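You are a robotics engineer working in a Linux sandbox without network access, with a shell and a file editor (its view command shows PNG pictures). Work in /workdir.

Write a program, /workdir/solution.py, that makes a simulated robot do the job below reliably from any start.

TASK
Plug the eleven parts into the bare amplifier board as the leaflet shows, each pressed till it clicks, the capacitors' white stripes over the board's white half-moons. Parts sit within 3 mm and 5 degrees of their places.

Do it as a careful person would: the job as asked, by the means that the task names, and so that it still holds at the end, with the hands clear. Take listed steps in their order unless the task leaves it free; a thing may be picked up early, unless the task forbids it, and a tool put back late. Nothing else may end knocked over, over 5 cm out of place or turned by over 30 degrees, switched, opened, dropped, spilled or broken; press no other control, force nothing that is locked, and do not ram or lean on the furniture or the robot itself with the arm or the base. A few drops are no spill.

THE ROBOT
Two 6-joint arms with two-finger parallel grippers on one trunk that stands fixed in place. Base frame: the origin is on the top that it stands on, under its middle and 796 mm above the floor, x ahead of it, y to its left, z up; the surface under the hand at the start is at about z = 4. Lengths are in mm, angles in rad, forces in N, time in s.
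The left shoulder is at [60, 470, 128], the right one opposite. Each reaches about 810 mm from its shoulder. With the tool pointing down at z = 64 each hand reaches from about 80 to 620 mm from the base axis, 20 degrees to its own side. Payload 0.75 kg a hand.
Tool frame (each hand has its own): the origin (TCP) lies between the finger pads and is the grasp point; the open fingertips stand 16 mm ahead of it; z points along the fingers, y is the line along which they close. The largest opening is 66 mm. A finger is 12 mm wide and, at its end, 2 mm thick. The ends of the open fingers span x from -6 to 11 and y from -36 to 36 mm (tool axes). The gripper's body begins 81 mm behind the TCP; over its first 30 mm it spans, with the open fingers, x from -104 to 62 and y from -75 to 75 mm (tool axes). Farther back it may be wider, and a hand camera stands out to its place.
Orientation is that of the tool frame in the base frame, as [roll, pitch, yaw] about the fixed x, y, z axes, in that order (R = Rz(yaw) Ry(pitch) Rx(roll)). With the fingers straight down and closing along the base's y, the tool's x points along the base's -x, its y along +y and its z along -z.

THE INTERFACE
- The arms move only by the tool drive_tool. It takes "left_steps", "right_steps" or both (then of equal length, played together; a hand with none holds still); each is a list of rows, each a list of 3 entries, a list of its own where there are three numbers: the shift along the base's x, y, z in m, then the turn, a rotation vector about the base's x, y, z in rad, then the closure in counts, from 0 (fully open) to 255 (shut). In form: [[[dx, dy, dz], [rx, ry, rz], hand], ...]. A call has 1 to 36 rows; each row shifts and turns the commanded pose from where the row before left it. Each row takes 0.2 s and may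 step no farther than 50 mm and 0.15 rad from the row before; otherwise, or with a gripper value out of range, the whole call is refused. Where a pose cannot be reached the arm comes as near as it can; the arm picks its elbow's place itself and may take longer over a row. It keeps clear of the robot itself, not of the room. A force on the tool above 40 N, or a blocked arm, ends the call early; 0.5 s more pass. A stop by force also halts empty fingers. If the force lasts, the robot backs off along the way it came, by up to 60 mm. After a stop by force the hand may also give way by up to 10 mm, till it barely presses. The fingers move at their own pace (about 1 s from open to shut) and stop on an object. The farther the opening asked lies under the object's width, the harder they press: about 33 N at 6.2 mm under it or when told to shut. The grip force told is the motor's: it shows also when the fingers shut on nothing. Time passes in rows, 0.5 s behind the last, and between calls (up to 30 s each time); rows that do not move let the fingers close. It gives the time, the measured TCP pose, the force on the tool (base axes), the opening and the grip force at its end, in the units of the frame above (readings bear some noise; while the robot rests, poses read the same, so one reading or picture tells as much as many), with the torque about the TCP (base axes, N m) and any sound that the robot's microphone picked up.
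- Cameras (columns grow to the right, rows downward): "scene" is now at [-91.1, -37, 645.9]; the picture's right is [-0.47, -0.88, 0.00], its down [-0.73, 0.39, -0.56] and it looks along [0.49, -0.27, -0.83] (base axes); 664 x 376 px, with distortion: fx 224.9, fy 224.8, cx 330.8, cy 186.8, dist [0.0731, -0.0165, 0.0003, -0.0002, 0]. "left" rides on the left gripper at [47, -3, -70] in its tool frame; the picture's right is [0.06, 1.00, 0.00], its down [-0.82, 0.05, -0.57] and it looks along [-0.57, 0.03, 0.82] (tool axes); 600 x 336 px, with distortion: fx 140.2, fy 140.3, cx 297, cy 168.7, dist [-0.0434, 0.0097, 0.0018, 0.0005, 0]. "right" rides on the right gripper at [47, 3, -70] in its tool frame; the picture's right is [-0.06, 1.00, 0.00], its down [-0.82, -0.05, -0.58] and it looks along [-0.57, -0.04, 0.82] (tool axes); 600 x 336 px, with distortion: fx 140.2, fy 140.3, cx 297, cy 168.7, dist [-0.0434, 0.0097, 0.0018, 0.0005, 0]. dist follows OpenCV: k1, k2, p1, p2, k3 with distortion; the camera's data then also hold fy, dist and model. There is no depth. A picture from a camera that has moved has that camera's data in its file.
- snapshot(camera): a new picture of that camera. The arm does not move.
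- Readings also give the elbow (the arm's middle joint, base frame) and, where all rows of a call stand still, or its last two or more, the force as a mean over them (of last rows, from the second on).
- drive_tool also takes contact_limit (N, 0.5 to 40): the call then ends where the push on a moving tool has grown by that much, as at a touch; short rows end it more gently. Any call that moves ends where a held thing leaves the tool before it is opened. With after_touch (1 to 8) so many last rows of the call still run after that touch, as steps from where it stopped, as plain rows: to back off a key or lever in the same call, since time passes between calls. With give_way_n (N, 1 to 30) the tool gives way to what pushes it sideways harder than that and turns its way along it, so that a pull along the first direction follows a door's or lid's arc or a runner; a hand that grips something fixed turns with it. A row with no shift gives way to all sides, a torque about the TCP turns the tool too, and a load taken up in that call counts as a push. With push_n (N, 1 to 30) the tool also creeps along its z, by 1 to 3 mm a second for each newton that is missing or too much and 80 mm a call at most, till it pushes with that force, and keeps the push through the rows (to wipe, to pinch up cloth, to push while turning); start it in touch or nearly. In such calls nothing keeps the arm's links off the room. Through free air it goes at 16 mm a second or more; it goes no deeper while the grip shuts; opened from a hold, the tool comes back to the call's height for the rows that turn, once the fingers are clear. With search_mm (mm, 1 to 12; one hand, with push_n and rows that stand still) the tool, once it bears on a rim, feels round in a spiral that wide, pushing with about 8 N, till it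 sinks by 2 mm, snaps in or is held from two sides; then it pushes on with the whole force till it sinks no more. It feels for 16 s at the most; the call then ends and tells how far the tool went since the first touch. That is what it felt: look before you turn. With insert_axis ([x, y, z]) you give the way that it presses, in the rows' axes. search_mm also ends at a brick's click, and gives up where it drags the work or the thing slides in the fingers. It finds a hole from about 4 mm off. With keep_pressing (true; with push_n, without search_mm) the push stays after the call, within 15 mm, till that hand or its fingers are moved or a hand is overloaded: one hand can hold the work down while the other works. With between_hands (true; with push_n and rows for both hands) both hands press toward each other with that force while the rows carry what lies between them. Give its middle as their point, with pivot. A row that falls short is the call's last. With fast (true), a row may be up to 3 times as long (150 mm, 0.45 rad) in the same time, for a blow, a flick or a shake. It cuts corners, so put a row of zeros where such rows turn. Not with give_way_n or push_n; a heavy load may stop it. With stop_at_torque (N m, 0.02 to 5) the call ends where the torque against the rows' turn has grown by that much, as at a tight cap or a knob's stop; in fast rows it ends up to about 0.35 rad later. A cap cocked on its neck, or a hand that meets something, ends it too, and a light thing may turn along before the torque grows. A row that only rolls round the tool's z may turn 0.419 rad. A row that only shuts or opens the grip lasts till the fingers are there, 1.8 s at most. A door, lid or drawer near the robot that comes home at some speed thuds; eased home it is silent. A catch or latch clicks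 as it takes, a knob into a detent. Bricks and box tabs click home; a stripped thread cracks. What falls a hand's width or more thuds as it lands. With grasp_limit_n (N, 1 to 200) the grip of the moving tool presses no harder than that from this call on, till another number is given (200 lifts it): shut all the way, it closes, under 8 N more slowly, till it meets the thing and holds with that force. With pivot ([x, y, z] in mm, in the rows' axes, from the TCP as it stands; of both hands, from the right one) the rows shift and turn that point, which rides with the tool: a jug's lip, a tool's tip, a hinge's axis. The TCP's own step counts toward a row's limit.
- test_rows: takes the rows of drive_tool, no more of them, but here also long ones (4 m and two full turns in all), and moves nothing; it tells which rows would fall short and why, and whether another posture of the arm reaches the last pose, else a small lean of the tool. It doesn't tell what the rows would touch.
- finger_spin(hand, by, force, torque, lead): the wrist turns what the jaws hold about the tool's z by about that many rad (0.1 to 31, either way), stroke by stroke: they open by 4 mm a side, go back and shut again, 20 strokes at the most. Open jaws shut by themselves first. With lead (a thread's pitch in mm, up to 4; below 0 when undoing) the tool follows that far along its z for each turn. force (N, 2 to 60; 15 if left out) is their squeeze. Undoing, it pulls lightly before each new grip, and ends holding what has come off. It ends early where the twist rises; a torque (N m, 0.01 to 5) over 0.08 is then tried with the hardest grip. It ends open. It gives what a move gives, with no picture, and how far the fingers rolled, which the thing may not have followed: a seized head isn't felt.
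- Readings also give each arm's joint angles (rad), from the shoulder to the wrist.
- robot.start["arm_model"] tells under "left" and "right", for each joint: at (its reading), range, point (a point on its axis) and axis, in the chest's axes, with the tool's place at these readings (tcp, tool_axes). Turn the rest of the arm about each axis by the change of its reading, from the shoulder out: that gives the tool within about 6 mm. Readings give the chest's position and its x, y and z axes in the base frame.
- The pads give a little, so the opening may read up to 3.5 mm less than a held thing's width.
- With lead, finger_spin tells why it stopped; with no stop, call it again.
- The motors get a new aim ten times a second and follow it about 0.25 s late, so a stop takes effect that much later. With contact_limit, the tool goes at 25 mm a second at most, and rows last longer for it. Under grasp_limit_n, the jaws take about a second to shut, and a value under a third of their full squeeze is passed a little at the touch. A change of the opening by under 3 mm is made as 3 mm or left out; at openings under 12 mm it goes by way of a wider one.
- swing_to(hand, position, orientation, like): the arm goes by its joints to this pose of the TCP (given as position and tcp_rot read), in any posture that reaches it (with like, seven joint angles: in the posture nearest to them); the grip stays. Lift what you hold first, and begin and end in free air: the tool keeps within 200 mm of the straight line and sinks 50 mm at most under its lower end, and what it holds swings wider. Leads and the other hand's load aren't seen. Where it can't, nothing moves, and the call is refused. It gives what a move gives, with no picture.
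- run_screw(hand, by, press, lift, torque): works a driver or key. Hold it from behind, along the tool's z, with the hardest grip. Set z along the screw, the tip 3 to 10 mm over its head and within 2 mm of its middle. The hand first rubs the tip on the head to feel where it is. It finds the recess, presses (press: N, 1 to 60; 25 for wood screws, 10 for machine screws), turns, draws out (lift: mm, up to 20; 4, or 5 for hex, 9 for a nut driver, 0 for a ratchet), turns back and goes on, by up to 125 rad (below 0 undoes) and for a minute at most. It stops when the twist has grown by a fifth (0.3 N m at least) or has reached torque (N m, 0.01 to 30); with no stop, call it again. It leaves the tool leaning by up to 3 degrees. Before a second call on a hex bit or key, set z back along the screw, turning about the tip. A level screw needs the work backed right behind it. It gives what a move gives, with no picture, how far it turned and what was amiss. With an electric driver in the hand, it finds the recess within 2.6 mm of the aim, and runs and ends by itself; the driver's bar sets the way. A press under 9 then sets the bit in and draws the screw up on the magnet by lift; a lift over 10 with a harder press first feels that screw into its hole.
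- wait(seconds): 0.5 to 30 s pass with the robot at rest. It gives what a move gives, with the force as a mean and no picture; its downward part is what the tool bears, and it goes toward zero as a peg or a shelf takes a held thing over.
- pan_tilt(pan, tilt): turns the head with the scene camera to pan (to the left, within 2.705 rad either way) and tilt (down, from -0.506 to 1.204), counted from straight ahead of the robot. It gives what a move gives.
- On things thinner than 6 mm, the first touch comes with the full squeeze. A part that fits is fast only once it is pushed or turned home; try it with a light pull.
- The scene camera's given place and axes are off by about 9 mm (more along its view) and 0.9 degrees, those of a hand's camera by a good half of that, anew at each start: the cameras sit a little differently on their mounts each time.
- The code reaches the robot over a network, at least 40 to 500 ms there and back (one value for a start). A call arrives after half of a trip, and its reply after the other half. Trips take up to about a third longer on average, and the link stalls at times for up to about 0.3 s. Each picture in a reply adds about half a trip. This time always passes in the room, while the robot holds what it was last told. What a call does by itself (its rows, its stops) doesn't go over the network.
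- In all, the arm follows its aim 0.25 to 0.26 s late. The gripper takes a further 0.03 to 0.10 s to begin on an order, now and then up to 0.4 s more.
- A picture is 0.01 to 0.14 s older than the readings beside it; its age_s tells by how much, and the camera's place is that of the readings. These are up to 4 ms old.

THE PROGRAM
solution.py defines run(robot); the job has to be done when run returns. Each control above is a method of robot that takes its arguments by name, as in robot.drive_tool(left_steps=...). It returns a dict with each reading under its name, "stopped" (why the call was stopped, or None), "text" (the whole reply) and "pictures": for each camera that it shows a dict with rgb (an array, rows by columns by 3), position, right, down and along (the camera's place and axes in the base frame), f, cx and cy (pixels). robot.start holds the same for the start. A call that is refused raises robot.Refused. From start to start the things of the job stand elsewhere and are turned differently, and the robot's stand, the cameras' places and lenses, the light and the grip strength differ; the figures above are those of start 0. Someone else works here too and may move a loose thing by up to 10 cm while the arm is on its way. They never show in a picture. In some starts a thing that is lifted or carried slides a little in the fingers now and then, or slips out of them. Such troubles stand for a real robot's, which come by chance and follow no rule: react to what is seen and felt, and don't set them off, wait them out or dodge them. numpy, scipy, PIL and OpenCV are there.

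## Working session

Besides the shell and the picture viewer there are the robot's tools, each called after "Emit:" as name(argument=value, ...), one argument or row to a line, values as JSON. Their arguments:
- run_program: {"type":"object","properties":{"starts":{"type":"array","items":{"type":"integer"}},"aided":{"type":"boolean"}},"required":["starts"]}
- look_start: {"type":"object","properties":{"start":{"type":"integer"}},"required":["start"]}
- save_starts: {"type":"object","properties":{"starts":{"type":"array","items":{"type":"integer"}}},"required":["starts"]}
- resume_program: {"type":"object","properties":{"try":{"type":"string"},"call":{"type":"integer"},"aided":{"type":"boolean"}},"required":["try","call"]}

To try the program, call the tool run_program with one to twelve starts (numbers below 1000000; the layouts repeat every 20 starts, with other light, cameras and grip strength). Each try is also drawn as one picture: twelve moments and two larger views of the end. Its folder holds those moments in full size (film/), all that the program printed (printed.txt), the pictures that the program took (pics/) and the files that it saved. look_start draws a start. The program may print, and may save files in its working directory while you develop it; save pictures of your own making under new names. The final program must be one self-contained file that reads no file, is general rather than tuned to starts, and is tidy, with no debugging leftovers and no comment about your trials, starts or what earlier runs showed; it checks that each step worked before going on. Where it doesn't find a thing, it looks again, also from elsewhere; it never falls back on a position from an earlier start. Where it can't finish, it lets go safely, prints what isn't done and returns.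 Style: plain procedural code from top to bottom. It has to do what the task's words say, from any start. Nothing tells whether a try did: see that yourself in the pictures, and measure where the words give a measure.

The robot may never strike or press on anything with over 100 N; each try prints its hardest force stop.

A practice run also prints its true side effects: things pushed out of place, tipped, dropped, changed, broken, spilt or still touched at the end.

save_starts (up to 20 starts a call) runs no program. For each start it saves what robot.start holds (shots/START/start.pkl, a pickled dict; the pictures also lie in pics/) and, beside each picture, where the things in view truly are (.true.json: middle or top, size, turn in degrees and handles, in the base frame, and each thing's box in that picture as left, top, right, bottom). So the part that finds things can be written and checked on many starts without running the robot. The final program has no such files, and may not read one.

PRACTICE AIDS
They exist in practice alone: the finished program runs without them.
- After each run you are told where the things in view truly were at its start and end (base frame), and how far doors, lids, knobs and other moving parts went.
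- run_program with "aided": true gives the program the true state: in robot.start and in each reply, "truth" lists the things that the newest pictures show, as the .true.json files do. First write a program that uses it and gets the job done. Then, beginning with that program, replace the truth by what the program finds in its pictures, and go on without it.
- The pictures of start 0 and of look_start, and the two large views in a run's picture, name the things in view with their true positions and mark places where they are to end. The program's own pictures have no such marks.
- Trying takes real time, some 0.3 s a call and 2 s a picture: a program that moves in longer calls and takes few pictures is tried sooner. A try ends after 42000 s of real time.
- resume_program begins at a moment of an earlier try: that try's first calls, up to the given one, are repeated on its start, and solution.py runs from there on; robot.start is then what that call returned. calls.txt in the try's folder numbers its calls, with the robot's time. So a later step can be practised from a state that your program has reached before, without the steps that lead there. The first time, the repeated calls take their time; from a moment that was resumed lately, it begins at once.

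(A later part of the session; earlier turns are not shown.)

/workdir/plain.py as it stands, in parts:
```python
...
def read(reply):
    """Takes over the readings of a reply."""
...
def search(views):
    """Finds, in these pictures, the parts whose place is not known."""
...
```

View /workdir/v1.png

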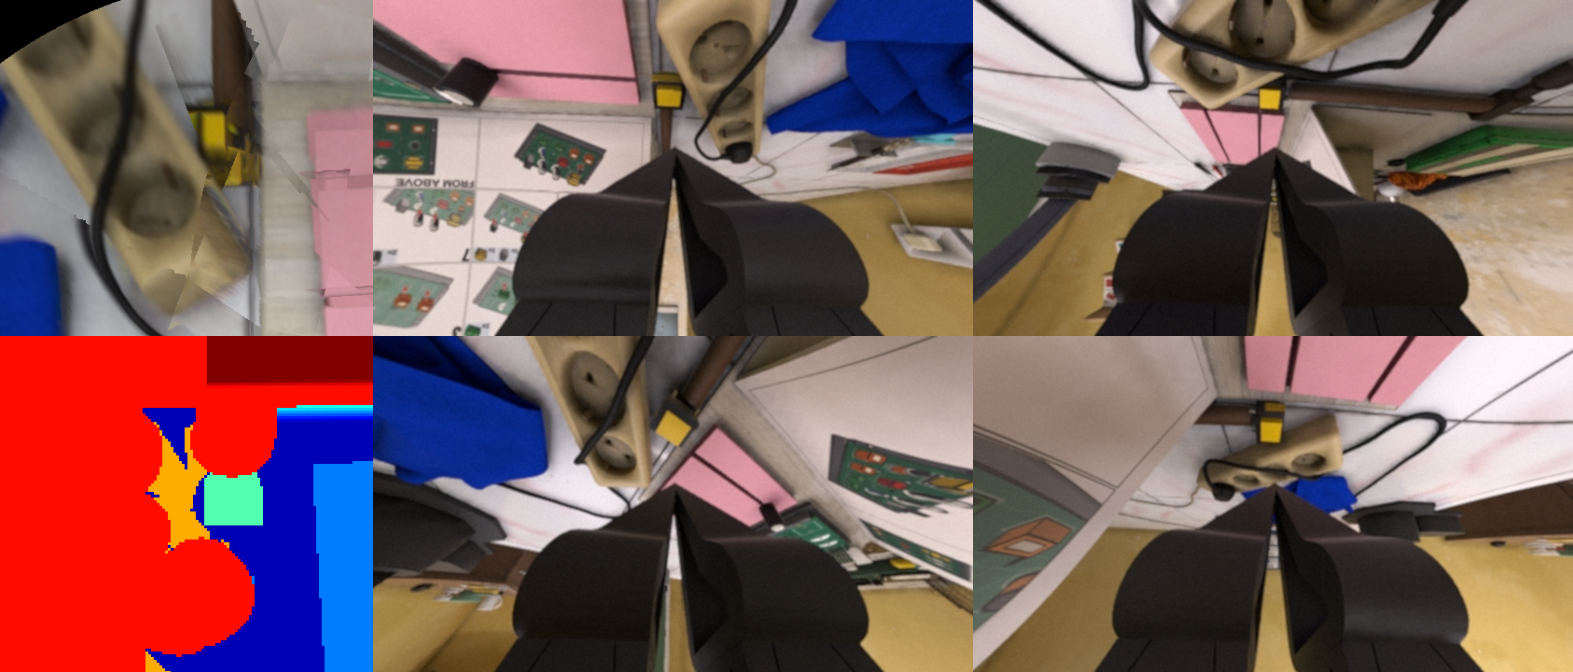

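```bash
cd /workdir; for s in 164 179 163; do echo "== $s"; awk '/> fill 5/{f=1} /> fill 6/{f=0} f' runs/019_start$s/trace.txt | grep -vE "set_opening|lower miss|track_" | sed -E 's/ +/ /g' | cut -c1-175; done
```

```text
== 164
322 675.5 > fill 5
322 675.5 - plan choke@T[ 386.8 -309.9 16.2]/0/0 5 = plan(1.07 right w16) 
322 675.5 > pick choke@T[ 386.8 -309.9 16.2]/0/0 right T[-3.1 1.3 21.5]/180/-22 16.00
326 685.6 - refit choke@T[ 385. -309.8 16.2]/0/0 [view] = True [-1.8 0.1 -0. ] [-0. 0. -0.]TR d[-0.4 0.2 0.7] yaw 0 (-90) tilt 0/0 g2.27 m0.99 n356
328 687.5 - refit choke@T[ 384.8 -309.8 16.2]/0/0 [view] = True [-0.2 -0.1 -0. ] [-0. -0. -0.]TR d[-0.1 0.3 0.7] yaw 0 (-90) tilt 0/0 g1.80 m1.03 n451
331 694.1 < pick = True 
332 694.1 - measure_grip right view = None [ 0.2 -0.1 0.1] [0. 0. 0.] op 14.5 g3.30 m0.73 n492 TR d[-0.6 0. 0.3] yaw 0 (-90) tilt 0/0
332 694.1 > put right boardT[354.8 -46.6 25.4]/0/179
335 703.8 - measure_grip right view [4] = None [-0.1 0. -0.1] [-0. 0. 0.] op 14.5 g1.91 m0.13 n492 TR d[ 0. -0.2 -1. ] yaw 15 (105) tilt 0/0
338 710.8 - bear right [ 4.59 -0.01 20.33] 10 = True moved [-0.1 0. -0.1] F [3.7, 4.7, 15.1] yaw 157.2 Mz -0.04 
338 710.8 - poke right boardT[354.8 -47.1 25.5]/0/179 [4.20 0 0] 4 = [3.67 0.43 0. ] z 6.6 F [3.7, 4.7, 15.1] toolx [ 0.9 -0.4]
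339 710.8 - measure_grip right view [-2 2] = None [-0.5 0. -0. ] [0. 0. 0.] op 14.5 g1.77 m0.16 n485 TR d[ 0.1 -0.4 0.5] yaw 15 (105) tilt 0/0
341 717.5 - bear right [ 4.08 0.02 20.98] 10 = True moved [-0.1 0. -0.1] F [-1.2, -1.9, 14.0] yaw 156.8 Mz 0.01 
341 717.5 - poke right boardT[354.5 -46.9 25.4]/0/179 [ 0.23 -0.2 -0. ] = [ 0.43 -0.17 -0.01] z 5.8 F [-1.2, -1.9, 14.0] toolx [ 0.9 -0.4]
343 723.5 - bear right [ 4.08 0.02 20.98] 10 = True moved [-0.1 0.1 -0. ] F [-1.1, -2.4, 14.8] yaw 157.3 Mz -0.01 
343 723.5 - poke right boardT[354.5 -46.9 25.4]/0/179 [-0.19 -0.08 0. ] = [-1.06 0.36 0. ] z 5.9 F [-1.1, -2.4, 14.8] toolx [ 0.9 -0.4]
345 729.4 - bear right [ 4.08 0.02 20.98] 10 = True moved [ 0. 0.1 -0.4] F [0.0, -0.9, 14.6] yaw 156.9 Mz -0.07 
345 729.4 - poke right boardT[354.5 -46.9 25.4]/0/179 [ 0.29 -0.15 -0. ] = [-0.06 0.68 -0. ] z 5.3 F [0.0, -0.9, 14.6] toolx [ 0.9 -0.4]
346 730.7 - bear right [ 4.08 0.02 20.98] 14 = True moved [ 0. 0.1 -0.1] F [0.4, -0.1, 17.3] yaw 156.5 Mz -0.08 
346 730.7 - work_in right boardT[354.5 -46.9 25.4]/0/179 -0.13 = False 
348 736.8 - bear right [ 4.08 0.02 20.98] 10 = True moved [-0. 0. -0.2] F [-0.9, -1.6, 15.1] yaw 157.2 Mz 0.01 
348 736.8 - poke right boardT[354.5 -46.9 25.4]/0/179 [ 0.17 -0.67 0. ] = [-0.68 0.19 0. ] z 5.9 F [-0.9, -1.6, 15.1] toolx [ 0.9 -0.4]
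350 742.8 - bear right [ 4.08 0.02 20.98] 10 = True moved [-0.1 -0. 0. ] F [1.4, 2.8, 14.8] yaw 157.2 Mz 0.00 
350 742.8 - poke right boardT[354.5 -46.9 25.4]/0/179 [ 0.4 -1.2 -0. ] = [ 0.25 -0.51 0. ] z 6.0 F [1.4, 2.8, 14.8] toolx [ 0.9 -0.4]
352 748.7 - bear right [ 4.08 0.02 20.98] 10 = True moved [-0.1 -0.1 -0.1] F [-1.4, -0.7, 14.2] yaw 157.4 Mz 0.00 
352 748.7 - poke right boardT[354.5 -46.9 25.4]/0/179 [0.87 0.19 0.01] = [1.06 1.04 0. ] z 5.8 F [-1.4, -0.7, 14.2] toolx [ 0.9 -0.4]
354 754.6 - bear right [ 4.08 0.02 20.98] 10 = True moved [-0.2 -0.1 -0.5] F [-1.6, -2.0, 14.1] yaw 156.9 Mz 0.01 
354 754.6 - poke right boardT[354.5 -46.9 25.4]/0/179 [ 0.1 -1.73 -0. ] = [-0.8 -0.55 -0. ] z 5.7 F [-1.6, -2.0, 14.1] toolx [ 0.9 -0.4]
356 756.5 - measure_grip right view = None [ 0. -0. -0.] [-0. 0. -0.] op 14.5 g1.88 m0.15 n501 TR d[ 0.2 -0.5 0.4] yaw 14 (104) tilt 0/0
356 756.5 < put = False 
356 756.5 > put right boardT[354.5 -46.9 25.4]/0/179
359 759.2 - measure_grip right view [4] = None [-0. -0. -0.] [0. 0. 0.] op 14.5 g2.01 m0.12 n486 TR d[-0.1 0.4 0. ] yaw 14 (104) tilt 1/0
362 766.3 - bear right [ 4.1 -0.03 20.98] 10 = True moved [-0.1 0. -0.1] F [-0.6, -1.3, 14.6] yaw 157.1 Mz 0.00 
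362 766.3 - poke right boardT[354.5 -47.4 25.4]/0/179 [4.20 0 0] 4 = [ 4.46 -0.4 -0. ] z 5.8 F [-0.6, -1.3, 14.6] toolx [ 0.9 -0.4]
363 766.3 - measure_grip right view [-2 2] = None [-0.1 0. -0. ] [-0. 0. 0.] op 14.5 g1.69 m0.12 n488 TR d[ 0.2 -0.4 0.5] yaw 14 (104) tilt 0/0
365 773.0 - bear right [ 4. -0. 20.79] 10 = True moved [ 0.1 0.2 -0.5] F [3.0, 2.0, 13.9] yaw 155.9 Mz -0.03 
365 773.0 - poke right boardT[354.1 -47.4 25.4]/0/179 [-0.18 0.23 -0.01] = [-0.27 0.4 -0.02] z 5.1 F [3.0, 2.0, 13.9] toolx [ 0.9 -0.4]
366 774.2 - bear right [ 4. -0. 20.79] 14 = True moved [ 0.1 0. -0.3] F [2.6, 2.5, 18.9] yaw 155.8 Mz -0.06 
366 774.2 - work_in right boardT[354.1 -47.4 25.4]/0/179 0.00 = False 
368 780.4 - bear right [ 4. -0. 20.79] 10 = True moved [-0. 0.1 -0.2] F [-1.6, -1.1, 13.7] yaw 156.5 Mz -0.01 
368 780.4 - poke right boardT[354.1 -47.4 25.4]/0/179 [-0.07 0.04 -0.01] = [-0.18 0.46 -0.01] z 5.8 F [-1.6, -1.1, 13.7] toolx [ 0.9 -0.4]
370 786.3 - bear right [ 4. -0. 20.79] 10 = True moved [ 0. 0. -0.1] F [-0.7, -1.0, 14.3] yaw 157.9 Mz 0.00 
370 786.3 - poke right boardT[354.1 -47.4 25.4]/0/179 [ 0.25 -0.37 0.01] = [ 0.23 -0.04 0.02] z 6.0 F [-0.7, -1.0, 14.3] toolx [ 0.9 -0.4]
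372 792.2 - bear right [ 4. -0. 20.79] 10 = True moved [-0. 0. -0.1] F [0.7, 3.2, 14.4] yaw 155.1 Mz -0.02 
372 792.2 - poke right boardT[354.1 -47.4 25.4]/0/179 [-0.26 -0.68 -0.03] = [ 0.32 -0.42 -0.03] z 6.0 F [0.7, 3.2, 14.4] toolx [ 0.9 -0.4]
374 798.1 - bear right [ 4. -0. 20.79] 10 = True moved [ 0. -0.1 -0.1] F [0.8, 1.6, 14.9] yaw 157.8 Mz -0.12 
374 798.1 - poke right boardT[354.1 -47.4 25.4]/0/179 [-0.79 -0.58 0.02] = [-0.63 -0.07 0.02] z 5.2 F [0.8, 1.6, 14.9] toolx [ 0.9 -0.4]
375 799.2 - bear right [ 4. -0. 20.79] 14 = True moved [-0.1 0. -0.1] F [2.1, 2.5, 19.1] yaw 157.7 Mz -0.06 
375 799.2 - work_in right boardT[354.1 -47.4 25.4]/0/179 0.01 = False 
377 805.3 - bear right [ 4. -0. 20.79] 10 = True moved [ 0.2 -0.2 -0.7] F [-0.5, -0.8, 13.8] yaw 157.9 Mz -0.09 
377 805.3 - poke right boardT[354.1 -47.4 25.4]/0/179 [-0.8 -0.64 0.02] = [-0.34 -0.18 0.02] z 5.0 F [-0.5, -0.8, 13.8] toolx [ 0.9 -0.4]
378 806.5 - bear right [ 4. -0. 20.79] 14 = True moved [-0. 0. 0.] F [0.2, -0.3, 17.8] yaw 157.7 Mz -0.08 
378 806.5 - work_in right boardT[354.1 -47.4 25.4]/0/179 0.01 = False 
380 812.7 - bear right [ 4. -0. 20.79] 10 = True moved [-0.6 -0.1 -1. ] F [1.2, 3.0, 13.3] yaw 155.7 Mz -0.11 
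380 812.7 - poke right boardT[354.1 -47.4 25.4]/0/179 [-0.73 -0.83 -0.02] = [-0.82 -0.56 -0.02] z 4.7 F [1.2, 3.0, 13.3] toolx [ 0.9 -0.4]
381 813.9 - bear right [ 4. -0. 20.79] 14 = True moved [ 0. 0. -0.2] F [3.3, 5.0, 19.7] yaw 155.2 Mz -0.10 
381 813.9 - work_in right boardT[354.1 -47.4 25.4]/0/179 0.01 = False 
383 816.0 - measure_grip right view = None [-0. 0. -0.] [0. 0. 0.] op 14.5 g1.95 m0.14 n504 TR d[-0.5 -0.6 0.6] yaw 13 (101) tilt 0/0
383 816.0 < put = False 
383 816.0 > put right boardT[354.1 -47.4 25.4]/0/179
386 818.9 - measure_grip right view [4] = None [-0. -0. 0.] [-0. 0. 0.] op 14.5 g1.91 m0.12 n486 TR d[-0.6 -0.8 0.6] yaw 13 (103) tilt 0/0
389 826.2 - bear right [ 3.95 0. 20.79] 10 = True moved [-0. -0. -0.1] F [0.7, 0.6, 13.4] yaw 157.0 Mz -0.03 
389 826.2 - poke right boardT[354.4 -47.1 25.5]/0/179 [4.20 0 0] 4 = [ 3.95 0.19 -0. ] z 5.9 F [0.7, 0.6, 13.4] toolx [ 0.9 -0.4]
390 826.2 - measure_grip right view [-2 2] = None [-0.1 0. -0. ] [-0. 0. 0.] op 14.5 g1.79 m0.12 n488 TR d[-0.2 -0.8 0.5] yaw 12 (102) tilt 0/0
392 833.0 - bear right [ 3.87 0.03 20.67] 10 = True moved [-0.1 -0. -0. ] F [0.5, 1.7, 14.0] yaw 156.6 Mz -0.02 
392 833.0 - poke right boardT[354.1 -47.4 25.5]/0/179 [ 0.07 -0.07 -0.01] = [ 1.11 0.29 -0.01] z 5.7 F [0.5, 1.7, 14.0] toolx [ 0.9 -0.4]
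394 838.9 - bear right [ 3.87 0.03 20.67] 10 = True moved [-0. 0.1 -0.1] F [1.8, 2.1, 15.4] yaw 156.1 Mz 0.00 
394 838.9 - poke right boardT[354.1 -47.4 25.5]/0/179 [-0.32 -0.15 -0.01] = [ 0.16 -0.45 -0.02] z 5.7 F [1.8, 2.1, 15.4] toolx [ 0.9 -0.4]
396 844.8 - bear right [ 3.87 0.03 20.67] 10 = True moved [ 0. 0.1 -0.3] F [3.4, 4.7, 15.0] yaw 159.1 Mz -0.09 
396 844.8 - poke right boardT[354.1 -47.4 25.5]/0/179 [-0.65 0.08 0.04] = [-0.46 0.57 0.04] z 5.1 F [3.4, 4.7, 15.0] toolx [ 0.9 -0.4]
397 846.0 - bear right [ 3.87 0.03 20.67] 14 = True moved [-0. -0. -0.] F [1.1, 2.5, 18.8] yaw 159.0 Mz 0.00 
397 846.0 - work_in right boardT[354.1 -47.4 25.5]/0/179 -0.28 = False 
399 852.2 - bear right [ 3.87 0.03 20.67] 10 = True moved [-0.1 0. -0.1] F [1.8, 2.6, 16.9] yaw 159.0 Mz 0.05 
399 852.2 - poke right boardT[354.1 -47.4 25.5]/0/179 [-0.62 -0.02 0.03] = [-0.06 -0.02 0.03] z 5.6 F [1.8, 2.6, 16.9] toolx [ 0.9 -0.4]
401 858.1 - bear right [ 3.87 0.03 20.67] 10 = True moved [-0.5 0.1 -0.9] F [2.5, 4.0, 16.6] yaw 154.2 Mz -0.09 
401 858.1 - poke right boardT[354.1 -47.4 25.5]/0/179 [-1. -0.19 -0.05] = [-1.14 0.14 -0.05] z 4.3 F [2.5, 4.0, 16.6] toolx [ 0.9 -0.4]
402 859.4 - bear right [ 3.87 0.03 20.67] 14 = True moved [-0.1 0. -0. ] F [0.1, -0.2, 17.6] yaw 154.0 Mz -0.09 
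402 859.4 - work_in right boardT[354.1 -47.4 25.5]/0/179 -0.28 = False 
404 865.7 - bear right [ 3.87 0.03 20.67] 10 = True moved [-0.1 0. -0. ] F [2.6, 2.1, 13.9] yaw 156.2 Mz 0.00 
404 865.7 - poke right boardT[354.1 -47.4 25.5]/0/179 [-0.42 0.33 -0.02] = [-0.06 0.85 -0.02] z 5.6 F [2.6, 2.1, 13.9] toolx [ 0.9 -0.4]
406 871.6 - bear right [ 3.87 0.03 20.67] 10 = True moved [-0.1 -0. -0.1] F [4.1, 5.9, 16.1] yaw 156.1 Mz 0.02 
406 871.6 - poke right boardT[354.1 -47.4 25.5]/0/179 [-0.81 -0.77 -0.02] = [-0.05 -0.87 -0.02] z 5.5 F [4.1, 5.9, 16.1] toolx [ 0.9 -0.4]
408 873.5 - measure_grip right view = None [ 0.2 -0. -0. ] [-0. 0. -0.] op 14.5 g1.97 m0.14 n504 TR d[-0.2 -0.4 0.9] yaw 12 (101) tilt 0/0
408 873.5 < put = False 
408 873.5 > put right boardT[354.1 -47.4 25.5]/0/179
411 876.1 - measure_grip right view [4] = None [-0.1 -0. 0. ] [ 0. 0. -0.] op 14.5 g1.93 m0.13 n488 TR d[-0.8 -0.8 0.5] yaw 12 (102) tilt 0/0
414 883.8 - bear right [ 3.94 -0.01 20.67] 10 = True moved [-0.1 -0.1 -0. ] F [0.5, 1.6, 13.4] yaw 156.9 Mz -0.01 
414 883.8 - poke right boardT[354.4 -47.1 25.3]/0/179 [4.20 0 0] 4 = [ 4.22 0.26 -0. ] z 5.9 F [0.5, 1.6, 13.4] toolx [ 0.9 -0.4]
415 883.8 - measure_grip right view [-2 2] = None [-0. 0. -0.] [-0. 0. -0.] op 14.5 g1.74 m0.13 n490 TR d[ 0.1 -0.6 0.5] yaw 12 (102) tilt 0/0
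417 890.4 - bear right [ 3.91 0.02 20.52] 10 = True moved [-0. 0. -0.1] F [0.4, 0.2, 14.5] yaw 156.2 Mz -0.03 
417 890.4 - poke right boardT[354. -47.6 25.4]/0/179 [-0.06 -0.1 -0.01] = [ 0.21 0.77 -0.02] z 5.8 F [0.4, 0.2, 14.5] toolx [ 0.9 -0.4]
419 896.4 - bear right [ 3.91 0.02 20.52] 10 = True moved [ 0.1 0. -0.5] F [-1.6, -2.4, 14.8] yaw 155.5 Mz -0.04 
419 896.4 - poke right boardT[354. -47.6 25.4]/0/179 [-0.34 -0.64 -0.02] = [-0.86 -0.15 -0.02] z 4.4 F [-1.6, -2.4, 14.8] toolx [ 0.9 -0.4]
420 897.6 - bear right [ 3.91 0.02 20.52] 14 = True moved [-0.1 -0. 0.1] F [1.9, 3.7, 21.0] yaw 155.2 Mz -0.06 
420 897.6 - work_in right boardT[354. -47.6 25.4]/0/179 -0.08 = False 
422 903.8 - bear right [ 3.91 0.02 20.52] 10 = True moved [ 0. -0.1 -0.1] F [0.3, 1.4, 16.1] yaw 157.9 Mz 0.00 
422 903.8 - poke right boardT[354. -47.6 25.4]/0/179 [ 0.33 -0.65 0.01] = [ 0.02 -0.56 0.01] z 5.5 F [0.3, 1.4, 16.1] toolx [ 0.9 -0.4]
424 909.7 - bear right [ 3.91 0.02 20.52] 10 = True moved [-0.1 0.1 -0. ] F [2.3, 2.9, 13.4] yaw 156.6 Mz 0.00 
424 909.7 - poke right boardT[354. -47.6 25.4]/0/179 [ 0.11 -0.3 -0.01] = [ 0.8 0.95 -0.01] z 5.8 F [2.3, 2.9, 13.4] toolx [ 0.9 -0.4]
426 915.6 - bear right [ 3.91 0.02 20.52] 10 = True moved [-0.1 -0. -0.1] F [1.3, 2.1, 15.3] yaw 159.3 Mz 0.00 
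426 915.6 - poke right boardT[354. -47.6 25.4]/0/179 [-0.34 -0.37 0.04] = [ 0.18 -0.05 0.04] z 5.8 F [1.3, 2.1, 15.3] toolx [ 0.9 -0.4]
428 921.6 - bear right [ 3.91 0.02 20.52] 10 = True moved [ 0.3 0.3 -0.6] F [2.3, 4.1, 14.7] yaw 156.7 Mz -0.12 
428 921.6 - poke right boardT[354. -47.6 25.4]/0/179 [-0.56 -0.37 -0. ] = [-0.58 0.36 -0. ] z 4.6 F [2.3, 4.1, 14.7] toolx [ 0.9 -0.4]
429 922.8 - bear right [ 3.91 0.02 20.52] 14 = True moved [-0.1 -0. -0.1] F [1.8, 2.4, 22.8] yaw 156.4 Mz -0.05 
429 922.8 - work_in right boardT[354. -47.6 25.4]/0/179 -0.17 = False 
431 929.0 - bear right [ 3.91 0.02 20.52] 10 = True moved [ 0.2 0.1 -0.9] F [1.0, 3.0, 15.2] yaw 154.4 Mz -0.08 
431 929.0 - poke right boardT[354. -47.6 25.4]/0/179 [-0.56 -0.67 -0.04] = [-0.57 0.09 -0.04] z 4.2 F [1.0, 3.0, 15.2] toolx [ 0.9 -0.4]
432 930.3 !! right snap None 
432 930.3 - bear right [ 3.91 0.02 20.52] 14 = True moved [-0.1 0.6 -4.6] F [5.3, 8.1, 16.4] yaw 154.4 Mz 0.00 
432 930.3 - work_in right boardT[354. -47.6 25.4]/0/179 -0.17 = True 
433 932.1 - bear right [ 3.4 0. 12. ] 0 = True moved [0. 0. 0.1] F [3.2, 4.4, -1.3] yaw 154.3 Mz 0.00 
435 935.2 < put = True 
435 935.2 > straighten choke@T[354. -47.6 25.4]/0/179
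436 935.2 - lean_of choke@T[354. -47.6 25.4]/0/179 view = 1.54 TR d[-0.2 0. 0.5] yaw 8 (98) tilt 0/0 g1.54 m0.14 n400
436 935.2 < straighten = None 
436 935.2 < fill = True 
== 179
270 565.3 > fill 5
270 565.3 - plan choke@T[ 367. -301.6 16.3]/0/0 5 = plan(1.00 right w16) 
270 565.3 > pick choke@T[ 367. -301.6 16.3]/0/0 right T[ 1.3 3.1 21.5]/180/-112 16.00
274 571.3 - refit choke@T[ 366.5 -301.5 16.3]/0/0 [view] = True [-0.5 0.1 -0. ] [-0. -0. 0.]TR d[0.2 0.5 0.7] yaw 1 (-90) tilt 0/0 g3.65 m0.14 n361
276 573.4 - refit choke@T[ 366.6 -301.5 16.3]/0/0 [view] = True [ 0.1 0. -0. ] [-0. 0. 0.]TR d[0.1 0.4 0.7] yaw 0 (-90) tilt 0/0 g3.58 m0.13 n445
279 580.4 < pick = True 
280 580.4 - measure_grip right view = None [ 0.1 -0. 0.1] [-0. -0. 0.] op 14.5 g3.94 m0.08 n478 TR d[0.2 0.2 0.3] yaw 0 (-90) tilt 1/0
280 580.4 > put right boardT[349.3 -49. 25.5]/0/0
282 585.4 - measure_grip right view [4] = None [-0.1 0. -0.1] [ 0. 0. -0.] op 14.2 g2.78 m0.11 n473 TR d[-0.1 0.1 -0.5] yaw 17 (-73) tilt 0/0
285 592.7 - bear right [ 3.26 0.01 20.7 ] 10 = True moved [-0.2 0. 0. ] F [0.8, 3.0, 17.7] yaw -113.1 Mz 0.04 
285 592.7 - poke right boardT[348.8 -49. 25.5]/0/0 [4.20 0 0] 4 = [5.13 0.09 0. ] z 7.0 F [0.8, 3.0, 17.7] toolx [-0.4 -0.9]
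286 592.7 - measure_grip right view [-2 2] = None [-0.6 -0. 0. ] [ 0. 0. -0.] op 14.5 g1.56 m0.09 n470 TR d[-0.4 -0.6 0.5] yaw 17 (-73) tilt 0/0
288 599.7 - bear right [ 2.65 0.01 21.67] 10 = True moved [ 0. 0. -0.1] F [-1.4, -0.2, 14.8] yaw -113.3 Mz 0.01 
288 599.7 - poke right boardT[349. -49.1 25.6]/0/0 [-0.5 -0.03 -0. ] = [ 0.49 -0.18 -0.01] z 5.5 F [-1.4, -0.2, 14.8] toolx [-0.4 -0.9]
290 605.8 - bear right [ 2.65 0.01 21.67] 10 = True moved [-0. 0. -0.2] F [0.7, 2.8, 17.9] yaw -112.9 Mz 0.01 
290 605.8 - poke right boardT[349. -49.1 25.6]/0/0 [-0.94 0.09 0. ] = [-0.63 0.04 -0. ] z 5.7 F [0.7, 2.8, 17.9] toolx [-0.4 -0.9]
292 611.9 - bear right [ 2.65 0.01 21.67] 10 = True moved [ 0. 0.2 -0.2] F [0.6, 1.3, 17.6] yaw -113.5 Mz 0.00 
292 611.9 - poke right boardT[349. -49.1 25.6]/0/0 [-0.51 0.48 -0.01] = [ 0.8 -0.24 -0.01] z 5.3 F [0.6, 1.3, 17.6] toolx [-0.4 -0.9]
294 618.0 - bear right [ 2.65 0.01 21.67] 10 = True moved [-0.1 0.1 -0.1] F [1.5, 2.0, 14.9] yaw -113.5 Mz -0.08 
294 618.0 - poke right boardT[349. -49.1 25.6]/0/0 [-0.74 0.99 0. ] = [ 0.22 -0.23 -0. ] z 5.0 F [1.5, 2.0, 14.9] toolx [-0.4 -0.9]
295 619.2 - bear right [ 2.65 0.01 21.67] 14 = True moved [-0.2 -0.5 -1.6] F [0.5, -0.5, 17.4] yaw -113.5 Mz -0.05 
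296 620.3 - bear right [ 2.65 0.01 21.67] 14 = True moved [ 0.1 0. -0.1] F [3.0, 3.5, 21.6] yaw -113.6 Mz -0.08 
296 620.3 - work_in right boardT[349. -49.1 25.6]/0/0 -0.40 = False 
298 626.8 - bear right [ 2.65 0.01 21.67] 10 = True moved [-0.2 -0.1 -0.4] F [0.1, 0.5, 13.7] yaw -113.1 Mz 0.02 
298 626.8 - poke right boardT[349. -49.1 25.6]/0/0 [-0.79 1.2 0. ] = [ 0.35 1.74 -0. ] z 4.7 F [0.1, 0.5, 13.7] toolx [-0.4 -0.9]
299 628.2 - bear right [ 2.65 0.01 21.67] 14 = True moved [-0.1 0. -0. ] F [2.2, 2.8, 18.9] yaw -113.0 Mz -0.05 
299 628.2 - work_in right boardT[349. -49.1 25.6]/0/0 -0.40 = False 
301 634.7 - bear right [ 2.65 0.01 21.67] 10 = True moved [-0. 0. -0.1] F [-1.1, -2.3, 16.1] yaw -112.8 Mz 0.01 
301 634.7 - poke right boardT[349. -49.1 25.6]/0/0 [-1.1 0.98 0. ] = [-1.06 0.19 0. ] z 4.4 F [-1.1, -2.3, 16.1] toolx [-0.4 -0.9]
302 635.8 - bear right [ 2.65 0.01 21.67] 14 = True moved [ 0.1 -0. -0.1] F [-0.8, 0.9, 19.0] yaw -112.8 Mz -0.07 
302 635.8 - work_in right boardT[349. -49.1 25.6]/0/0 -0.40 = False 
304 642.4 - bear right [ 2.65 0.01 21.67] 10 = True moved [ 0. -0.5 -0.9] F [1.3, 2.4, 16.2] yaw -113.3 Mz -0.07 
304 642.4 - poke right boardT[349. -49.1 25.6]/0/0 [-0.71 1.14 0. ] = [-0.25 0.35 -0. ] z 3.1 F [1.3, 2.4, 16.2] toolx [-0.4 -0.9]
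305 643.8 - bear right [ 2.65 0.01 21.67] 14 = True moved [ 0. 0.1 -0.1] F [0.3, 0.3, 18.9] yaw -113.7 Mz -0.09 
305 643.8 - work_in right boardT[349. -49.1 25.6]/0/0 -0.40 = False 
307 646.0 - measure_grip right view = None [-1. 0.1 0. ] [ 0. 0. -0.] op 14.5 g2.77 m0.10 n474 TR d[-0.1 -0.2 2.7] yaw 11 (-80) tilt 3/0
307 646.0 < put = False 
307 646.0 > put right boardT[349. -49.1 25.6]/0/0
310 649.3 - measure_grip right view [4] = None [ 0.2 -0.1 -0. ] [-0. -0. 0.] op 14.5 g2.76 m0.11 n470 TR d[-0.9 -0.6 1.3] yaw 11 (-79) tilt 3/0
313 657.0 - bear right [ 1.82 0. 21.68] 10 = True moved [-0.4 -0.5 -1.4] F [1.6, 2.7, 17.0] yaw -113.2 Mz -0.01 
313 657.0 - poke right boardT[348.9 -49.1 25.8]/0/0 [4.20 0 0] 4 = [ 4.1 0.36 -0. ] z 4.2 F [1.6, 2.7, 17.0] toolx [-0.4 -0.9]
314 658.2 - bear right [ 1.82 0. 21.68] 10 = True moved [ 0. 0. -0.] F [0.0, -0.4, 15.3] yaw -113.2 Mz 0.01 
315 658.2 - measure_grip right view [-2 2] = None [ 1. -0. -0.] [ 0. -0. -0.] op 14.5 g1.47 m0.10 n482 TR d[-0.5 0.1 0.5] yaw 10 (-80) tilt 3/0
317 665.2 - bear right [ 2.78 -0.01 19.89] 10 = True moved [ 0. -0. -0.] F [1.8, 3.8, 18.1] yaw -113.8 Mz 0.00 
317 665.2 - poke right boardT[348.8 -49.3 25.4]/0/0 [-0. -0.15 -0.01] = [ 0.96 0.01 -0.01] z 6.4 F [1.8, 3.8, 18.1] toolx [-0.4 -0.9]
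319 671.3 - bear right [ 2.78 -0.01 19.89] 10 = True moved [-0.1 -0. -0.1] F [-1.0, -0.8, 14.4] yaw -113.5 Mz -0.02 
319 671.3 - poke right boardT[348.8 -49.3 25.4]/0/0 [-0.34 -0.14 -0.01] = [ 0.77 -0.55 -0.01] z 6.3 F [-1.0, -0.8, 14.4] toolx [-0.4 -0.9]
321 677.4 - bear right [ 2.78 -0.01 19.89] 10 = True moved [-0.1 0.1 -0.1] F [1.3, 3.2, 15.7] yaw -111.0 Mz -0.07 
321 677.4 - poke right boardT[348.8 -49.3 25.4]/0/0 [-0.83 0.12 0.04] = [-1.28 -0.94 0.03] z 5.9 F [1.3, 3.2, 15.7] toolx [-0.4 -0.9]
323 683.5 - bear right [ 2.78 -0.01 19.89] 10 = True moved [-0.1 -0. -0.1] F [3.5, 4.8, 15.4] yaw -111.1 Mz -0.01 
323 683.5 - poke right boardT[348.8 -49.3 25.4]/0/0 [-0.64 0.34 0.04] = [-1.21 -0.59 0.03] z 5.8 F [3.5, 4.8, 15.4] toolx [-0.4 -0.9]
325 689.6 - bear right [ 2.78 -0.01 19.89] 10 = True moved [-0.1 0.1 -0.2] F [2.6, 5.1, 14.7] yaw -112.6 Mz -0.08 
325 689.6 - poke right boardT[348.8 -49.3 25.4]/0/0 [-0.18 0.7 0.02] = [-0.14 -0.78 0.01] z 4.9 F [2.6, 5.1, 14.7] toolx [-0.4 -0.9]
326 691.0 - bear right [ 2.78 -0.01 19.89] 14 = True moved [ 0. -0. -0.1] F [2.7, 5.8, 20.7] yaw -113.0 Mz -0.12 
326 691.0 - work_in right boardT[348.8 -49.3 25.4]/0/0 0.00 = False 
328 697.5 - bear right [ 2.78 -0.01 19.89] 10 = True moved [-0.1 -0. -0.2] F [1.7, 1.7, 15.1] yaw -112.0 Mz -0.03 
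328 697.5 - poke right boardT[348.8 -49.3 25.4]/0/0 [-0.16 0.93 0.02] = [-0.68 -0.32 0.01] z 5.8 F [1.7, 1.7, 15.1] toolx [-0.4 -0.9]
330 703.6 - bear right [ 2.78 -0.01 19.89] 10 = True moved [-0.1 0. -0.1] F [0.3, 2.4, 16.0] yaw -111.1 Mz 0.01 
330 703.6 - poke right boardT[348.8 -49.3 25.4]/0/0 [-0.01 1.18 0.04] = [0.21 0.1 0.03] z 5.7 F [0.3, 2.4, 16.0] toolx [-0.4 -0.9]
332 705.5 - measure_grip right view = None [-0.6 0. 0. ] [ 0. -0. -0.] op 14.5 g2.54 m0.20 n486 TR d[-0.7 -0. 1.1] yaw 7 (-81) tilt 7/0
332 705.5 < put = False 
332 705.5 > put right boardT[348.8 -49.3 25.4]/0/0
335 708.8 - measure_grip right view [4] = None [ 0.2 -0. -0. ] [-0. -0. 0.] op 14.5 g2.61 m0.19 n484 TR d[-0.2 0.4 0.7] yaw 8 (-82) tilt 7/0
338 716.4 - bear right [ 2.4 -0.01 19.9 ] 10 = True moved [ 0. 0. -0.1] F [2.1, 2.4, 15.4] yaw -112.9 Mz 0.01 
338 716.4 - poke right boardT[348.4 -49.8 25.1]/0/0 [4.20 0 0] 4 = [ 3.62 -0.13 -0. ] z 6.0 F [2.1, 2.4, 15.4] toolx [-0.4 -0.9]
339 716.4 - measure_grip right view [-2 2] = None [ 0. 0. -0.] [ 0. 0. -0.] op 14.5 g1.40 m0.16 n482 TR d[-0.7 -0.9 0.5] yaw 8 (-82) tilt 7/0
341 723.5 - bear right [ 2.44 0.01 19.91] 10 = True moved [-0. 0.1 -0.1] F [1.5, 1.9, 14.5] yaw -113.4 Mz -0.03 
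341 723.5 - poke right boardT[348.5 -49.6 25.4]/0/0 [ 0.24 0.09 -0.01] = [-0.36 0.08 -0.01] z 5.5 F [1.5, 1.9, 14.5] toolx [-0.4 -0.9]
343 729.6 - bear right [ 2.44 0.01 19.91] 10 = True moved [-0. -0. -0.1] F [-0.8, -0.1, 14.9] yaw -112.1 Mz 0.01 
343 729.6 - poke right boardT[348.5 -49.6 25.4]/0/0 [ 0.76 -0.08 0.01] = [ 0.7 -0.07 0.01] z 5.5 F [-0.8, -0.1, 14.9] toolx [-0.4 -0.9]
345 735.7 - bear right [ 2.44 0.01 19.91] 10 = True moved [ 0. 0. -0.1] F [1.7, 2.9, 16.2] yaw -113.6 Mz -0.01 
345 735.7 - poke right boardT[348.5 -49.6 25.4]/0/0 [ 0.26 0.07 -0.01] = [ 0.32 -0.32 -0.02] z 5.4 F [1.7, 2.9, 16.2] toolx [-0.4 -0.9]
347 741.8 - bear right [ 2.44 0.01 19.91] 10 = True moved [-0.1 0. -0.1] F [1.9, 1.9, 12.7] yaw -111.4 Mz 0.02 
347 741.8 - poke right boardT[348.5 -49.6 25.4]/0/0 [0.1 0.69 0.02] = [0.46 0.45 0.02] z 5.5 F [1.9, 1.9, 12.7] toolx [-0.4 -0.9]
349 748.0 - bear right [ 2.44 0.01 19.91] 10 = True moved [ 0. -0.5 -1.4] F [3.5, 5.2, 15.3] yaw -111.5 Mz -0.08 
349 748.0 - poke right boardT[348.5 -49.6 25.4]/0/0 [-0.46 -0.11 0.03] = [-0.93 -0.52 0.03] z 3.2 F [3.5, 5.2, 15.3] toolx [-0.4 -0.9]
350 749.3 - bear right [ 2.44 0.01 19.91] 14 = True moved [-0.1 -0.3 -3.2] F [3.1, 5.6, 16.2] yaw -111.7 Mz -0.08 
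350 749.3 - work_in right boardT[348.5 -49.6 25.4]/0/0 -0.51 = True 
351 750.4 - bear right [ 2.44 0.01 19.91] 16 = True moved [ 0.1 0.3 -0.4] F [1.6, 1.4, 19.9] yaw -111.8 Mz -0.03 
352 751.8 - bear right [ 2.44 0.01 19.91] 21 = True moved [ 0.3 0.1 -2.3] F [3.7, 4.4, 24.6] yaw -112.0 Mz -0.07 
353 754.1 - bear right [ 3.4 0. 12. ] 0 = True moved [ 0. -0.1 1.3] F [-1.2, -1.4, 2.7] yaw -112.0 Mz 0.00 
355 757.2 < put = True 
355 757.2 > press_on_top choke@T[348.5 -49.6 25.4]/0/0
365 772.3 - bear right [ 3.4 0. 16. ] 8 = True moved [-0.3 -0.4 -0.1] F [-1.7, -2.2, 10.7] yaw -89.9 Mz -0.05 
366 773.7 - bear right [ 3.4 0. 16. ] 16 = True moved [-0. 0. -0.2] F [1.4, 2.9, 22.8] yaw -89.8 Mz -0.06 
367 775.0 - bear right [ 3.4 0. 16. ] 21 = True moved [ 0. -0.1 -0.3] F [0.2, 2.0, 26.8] yaw -89.8 Mz -0.01 
368 776.4 !! right snap None 
368 776.4 - bear right [ 3.4 0. 16. ] 26 = True moved [-0.1 -0.2 -0.9] F [-0.1, -0.5, 31.0] yaw -89.8 Mz -0.01 
369 778.7 < press_on_top = True 
369 778.7 > straighten choke@T[348.5 -49.7 25.9]/0/0
370 778.7 - lean_of choke@T[348.5 -49.7 25.9]/0/0 view = 0.15 TR d[-1.1 0. 0.5] yaw 8 (-82) tilt 0/0 g1.62 m0.10 n309
370 778.7 < straighten = None 
370 778.7 < fill = True 
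== 163
271 576.5 > fill 5
271 576.5 - plan choke@T[ 382.4 -400.8 15.6]/0/0 5 = plan(1.02 right w16) 
271 576.5 > pick choke@T[ 382.4 -400.8 15.6]/0/0 right T[ 3.1 -1.3 21.5]/180/157 16.00
275 584.8 - refit choke@T[ 382.3 -400.4 15.6]/0/0 [view] = True [-0.2 0.4 0. ] [ 0. -0. -0.]TR d[-1.5 -0.1 0.9] yaw -0 (-91) tilt 0/0 g4.00 m0.17 n376
277 587.2 - refit choke@T[ 382.4 -400.5 15.6]/0/0 [view] = True [ 0.1 -0.1 -0. ] [-0. -0. 0.]TR d[-1.7 -0. 0.9] yaw -0 (-91) tilt 0/0 g3.60 m0.39 n457
280 594.3 < pick = True 
281 594.3 - measure_grip right view = None [ 0. -0.1 0. ] [0. 0. 0.] op 14.6 g3.03 m0.32 n498 TR d[-0.7 -0. 0.4] yaw 0 (-91) tilt 0/0
281 594.3 > put right boardT[ 358.7 -147.5 25.1]/0/0
283 599.8 - measure_grip right view [4] = None [-0. 0. -0.] [-0. 0. 0.] op 14.6 g2.05 m0.13 n504 TR d[-0. -0.3 0.2] yaw 0 (-90) tilt 0/0
286 606.8 - bear right [ 2.12 -0.01 21.01] 10 = True moved [-0.1 0. 0. ] F [3.0, 3.0, 16.2] yaw 156.9 Mz -0.04 
286 606.8 - poke right boardT[ 358.3 -147.6 25.1]/0/0 [4.20 0 0] 4 = [ 2.9 -0.95 -0. ] z 6.2 F [3.0, 3.0, 16.2] toolx [-0.9 0.4]
287 606.8 - measure_grip right view [-2 2] = None [-0.2 0. -0. ] [0. 0. 0.] op 14.6 g1.65 m0.12 n503 TR d[0. 0.1 0.5] yaw 0 (-90) tilt 0/0
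289 613.1 - bear right [ 1.88 0. 21.19] 10 = True moved [-0.1 0.1 -4.1] F [5.0, 5.9, 10.1] yaw 157.0 Mz -0.01 
289 613.1 - poke right boardT[ 358.3 -147.8 25.1]/0/0 [0.62 0.49 0. ] = [-0.23 -0.36 -0. ] z 1.0 F [5.0, 5.9, 10.1] toolx [-0.9 0.4]
290 614.5 - bear right [ 1.88 0. 21.19] 16 = True moved [-0. 0.1 -0.2] F [-0.4, 0.3, 20.6] yaw 157.0 Mz 0.05 
291 615.7 - bear right [ 1.88 0. 21.19] 21 = True moved [ 0.1 -0. -0.1] F [1.9, 1.9, 24.6] yaw 157.0 Mz 0.03 
292 616.8 - bear right [ 1.88 0. 21.19] 26 = True moved [-0. 0.2 -1.9] F [2.9, 3.7, 25.4] yaw 157.0 Mz 0.05 
293 618.0 - bear right [ 1.88 0. 21.19] 26 = True moved [-0.2 -0.3 -2.3] F [2.9, 4.3, 25.3] yaw 157.0 Mz 0.06 
294 620.2 - bear right [ 3.4 0. 12. ] 0 = True moved [0. 0.1 0.7] F [-1.0, -1.6, -1.7] yaw 156.8 Mz -0.01 
296 623.4 < put = True 
296 623.4 > press_on_top choke@T[ 358.3 -147.8 25.1]/0/0
308 647.9 - bear right [ 3.4 0. 16. ] 8 = True moved [-0.2 -0. -0.1] F [-1.5, -1.4, 14.3] yaw -89.9 Mz 0.00 
309 649.3 - bear right [ 3.4 0. 16. ] 16 = True moved [-0.2 -0.3 -0.1] F [-0.8, -1.2, 19.8] yaw -89.8 Mz 0.01 
310 650.5 - bear right [ 3.4 0. 16. ] 21 = True moved [-0.2 -0.2 -0.1] F [1.3, 0.7, 25.5] yaw -89.7 Mz 0.03 
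311 651.6 !! right snap None 
311 651.6 - bear right [ 3.4 0. 16. ] 26 = True moved [-0. 0.3 -0.9] F [3.0, 3.2, 34.5] yaw -89.7 Mz 0.07 
312 653.8 < press_on_top = True 
312 653.8 > straighten choke@T[ 358.4 -147.6 25.3]/0/0
313 653.8 - lean_of choke@T[ 358.4 -147.6 25.3]/0/0 view = 0.36 TR d[0.1 0. 0.5] yaw 3 (-87) tilt 0/0 g1.36 m0.07 n337
313 653.8 < straighten = None 
313 653.8 < fill = True 
```

```bash
cd /workdir; cat > v3.py <<'EOF'
import re,glob
for d in sorted(glob.glob('runs/01[3-9]_start*')):
    try: L=open(d+'/trace.txt').read().split('\n')
    except Exception: continue
    if not any('TR d' in l for l in L): continue
    cur=None; out=[]
    for l in L:
        m=re.search(r'> pick (\w+) ?@T\[.*?\]/(\d+)/(-?\d+)\?? (\w+) T\[(.*?)\]/(\d+)/(-?\d+)',l)
        if m:
            cur=[m[1][:3],m[2],m[4][0],m[6],m[7],[],[]]; out.append(cur)
        m=re.search(r'measure_grip.*op ([\d.]+).*TR d\[(.*?)\] yaw (-?\d+) .*tilt (\d+)',l)
        if m and cur and len(cur[5])<2: cur[5].append(int(m[3])); cur[6].append(np_:=[float(x) for x in m[2].split()])
    s=' | '.join('%s %s%s/%s:%s'%(c[0],c[2],c[3],c[4],','.join(map(str,c[5]))) for c in out if c[1]=='0' and c[0] in('cho','blu','tal') and c[5])
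    print(d[5:].replace('start',''),s)
EOF
python v3.py | cut -c1-190
```

```text
013_81 tal r180/-45:1,0
013_82 tal r180/-45:0,0
013_83 tal r180/-45:0,0
013_86 tal r180/-45:1,1 | blu r149/67:1,-5
013_87 tal r180/-45:0,-1 | tal r180/-45:0,-3 | cho r180/157:0,-1 | cho r180/89:0,0 | cho r180/135:0,0
013_88 tal r180/-45:1,2
013_92 tal r180/-45:-1,-1 | blu r150/-90:-1,-1 | cho r180/89:-1,-1 | cho r180/-22:-1,-1 | cho r180/0:-1,-1 | cho r180/157:-1,-1 | cho r180/180:-1,-1
013_97 tal r180/-45:-1,0 | blu r165/67:-1,-7 | cho r180/135:-1,-1 | cho r180/-22:-1,-1 | cho r180/89:-1,-1 | cho r180/0:-1,-1 | cho r180/180:0,0
014_100 cho r180/-22:0,0 | blu r180/89:-4,-3 | tal r180/-45:-1,-1 | tal r165/-135:0,0
014_103 cho r180/157:0,0 | blu r180/89:-10,-9 | tal r180/-22:0,0
014_104 cho r180/-22:0,0 | blu r165/-112:-6,-5 | tal r180/-90:0,1
014_105 cho r180/157:-1,0 | blu r180/89:-6,-6 | tal r180/89:-1,0 | tal r180/-90:-2,-2
014_109 cho r180/-112:1,0 | blu r180/89:-7,-7 | tal r180/-45:1,0 | tal r165/-112:-1,0
014_110 cho r180/157:-1,-1 | tal r180/-90:-1,-1 | tal r165/-112:-1,0
014_111 cho r180/-22:-1,0 | blu r180/89:0,0 | tal r180/89:-2,-3
014_114 cho r180/157:-1,0 | tal r165/-112:-1,-1 | tal r180/-90:0,0
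014_115 cho r180/157:1,1 | blu r149/67:1,1 | blu r180/-112:4,4 | tal r180/-90:2,2
014_116 cho r180/157:0,0 | blu r180/-90:1,0 | tal r180/-90:0,0 | tal r165/-112:0,0
014_118 cho r180/-22:0,0 | tal r180/-90:0,0 | tal r180/-90:-3,-4
014_119 cho r180/-90:0,-1 | blu r180/89:-2,-2 | tal r180/89:1,0 | tal r165/-112:0,1
015_120 cho r180/-22:0,0 | blu r180/-90:-3,-6 | tal r180/-90:0,0 | tal r165/-112:0,0
015_123 cho r180/157:0,-1 | blu r180/-90:-43,-45 | blu r180/-90:-6,-9 | tal r180/-90:0,0
015_124 cho r180/-22:0,0 | blu r180/-90:6,4
015_127 cho r180/157:-1,0 | blu r180/-90:-4,-14 | tal r180/-90:0,-1 | tal r180/-90:-4,-4
015_128 cho r165/135:1,1 | blu r180/-90:0,-1 | tal r180/-90:1,1 | tal r180/-45:1,2
015_129 cho r180/-22:0,0 | blu r180/-90:3,3 | tal r180/-45:2,1 | tal r165/-112:0,0
015_130 cho r180/-22:-1,-1 | blu r180/-90:-3,-3 | tal r180/-90:0,0 | tal r165/-112:-2,-1
015_131 cho r180/157:0,-1 | blu r180/-90:-3,-5 | tal r180/-90:-3,-2 | tal r165/-112:-4,-5
015_134 cho r180/-22:0,-1 | blu r180/-90:-3,-5 | tal r165/-112:-1,-1 | tal r180/-90:-1,-1
015_135 cho r180/157:0,1 | blu l165/-90:0,0 | blu r180/-90:2,2 | tal r180/-90:1,0 | tal r180/-90:-1,-1
015_136 cho r180/-22:0,0 | blu r180/-90:-2,-6 | tal r180/-90:-2,-1 | tal r165/-112:0,0
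015_137 cho r180/157:-1,-2 | blu r165/67:-2,-2 | tal r180/-90:-1,-2 | tal r180/-90:-4,-4
017_166 blu r149/67:2,2 | blu r180/-90:-1,0 | tal r180/-90:-1,0 | tal r165/-112:1,1
017_172 blu r150/-90:-1,-1 | tal r165/-112:-1,-1 | tal r180/-90:-1,0
017_177 blu r165/67:-1,-1 | tal r180/-90:-1,-1 | tal r180/-90:2,1
019_160 cho r180/157:0,0 | blu r180/-90:1,15 | tal r165/-112:-1,-1 | tal r180/-90:-1,-1
019_163 cho r180/157:0,0 | blu r165/-90:2,-2 | tal r180/-45:0,0 | tal r180/-90:0,0
019_164 cho r180/-22:0,15 | blu r180/-90:-2,-5 | tal r180/-90:1,0 | tal r165/-112:0,0
019_167 cho r180/157:0,0 | tal r180/-90:1,2 | tal r180/-90:-2,-2
019_170 cho r180/-22:-1,15 | cho r180/-135:-2,-2 | tal r180/-45:-1,-1 | tal r165/-112:-1,-16
019_173 cho r180/157:-1,-1 | blu r180/-90:0,-1 | tal r180/89:-1,-2 | tal r180/-90:0,-1
019_174 cho r180/157:-1,0 | blu r180/-90:0,-2 | tal r180/89:2,3 | tal r165/-112:-4,-3
019_175 cho r180/157:0,1 | blu r149/67:0,0 | blu r180/-90:0,0 | tal r180/-45:0,1
019_176 cho r180/-22:0,0 | blu r180/-90:-5,-5 | tal r165/-112:0,0 | tal r180/-90:-1,-1
019_178 cho r180/-22:0,0 | blu r165/-90:4,3 | tal r180/-90:-1,0 | tal r180/-90:-3,-2
019_179 cho r180/-112:0,17 | blu r180/-90:-1,-11 | tal r180/-90:1,0 | tal r165/-112:1,1
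019_192 cho r180/-22:0,0 | blu l165/-90:-1,-20 | blu r180/-90:3,15 | tal r165/-135:-1,-1 | tal r180/-90:-1,0
```

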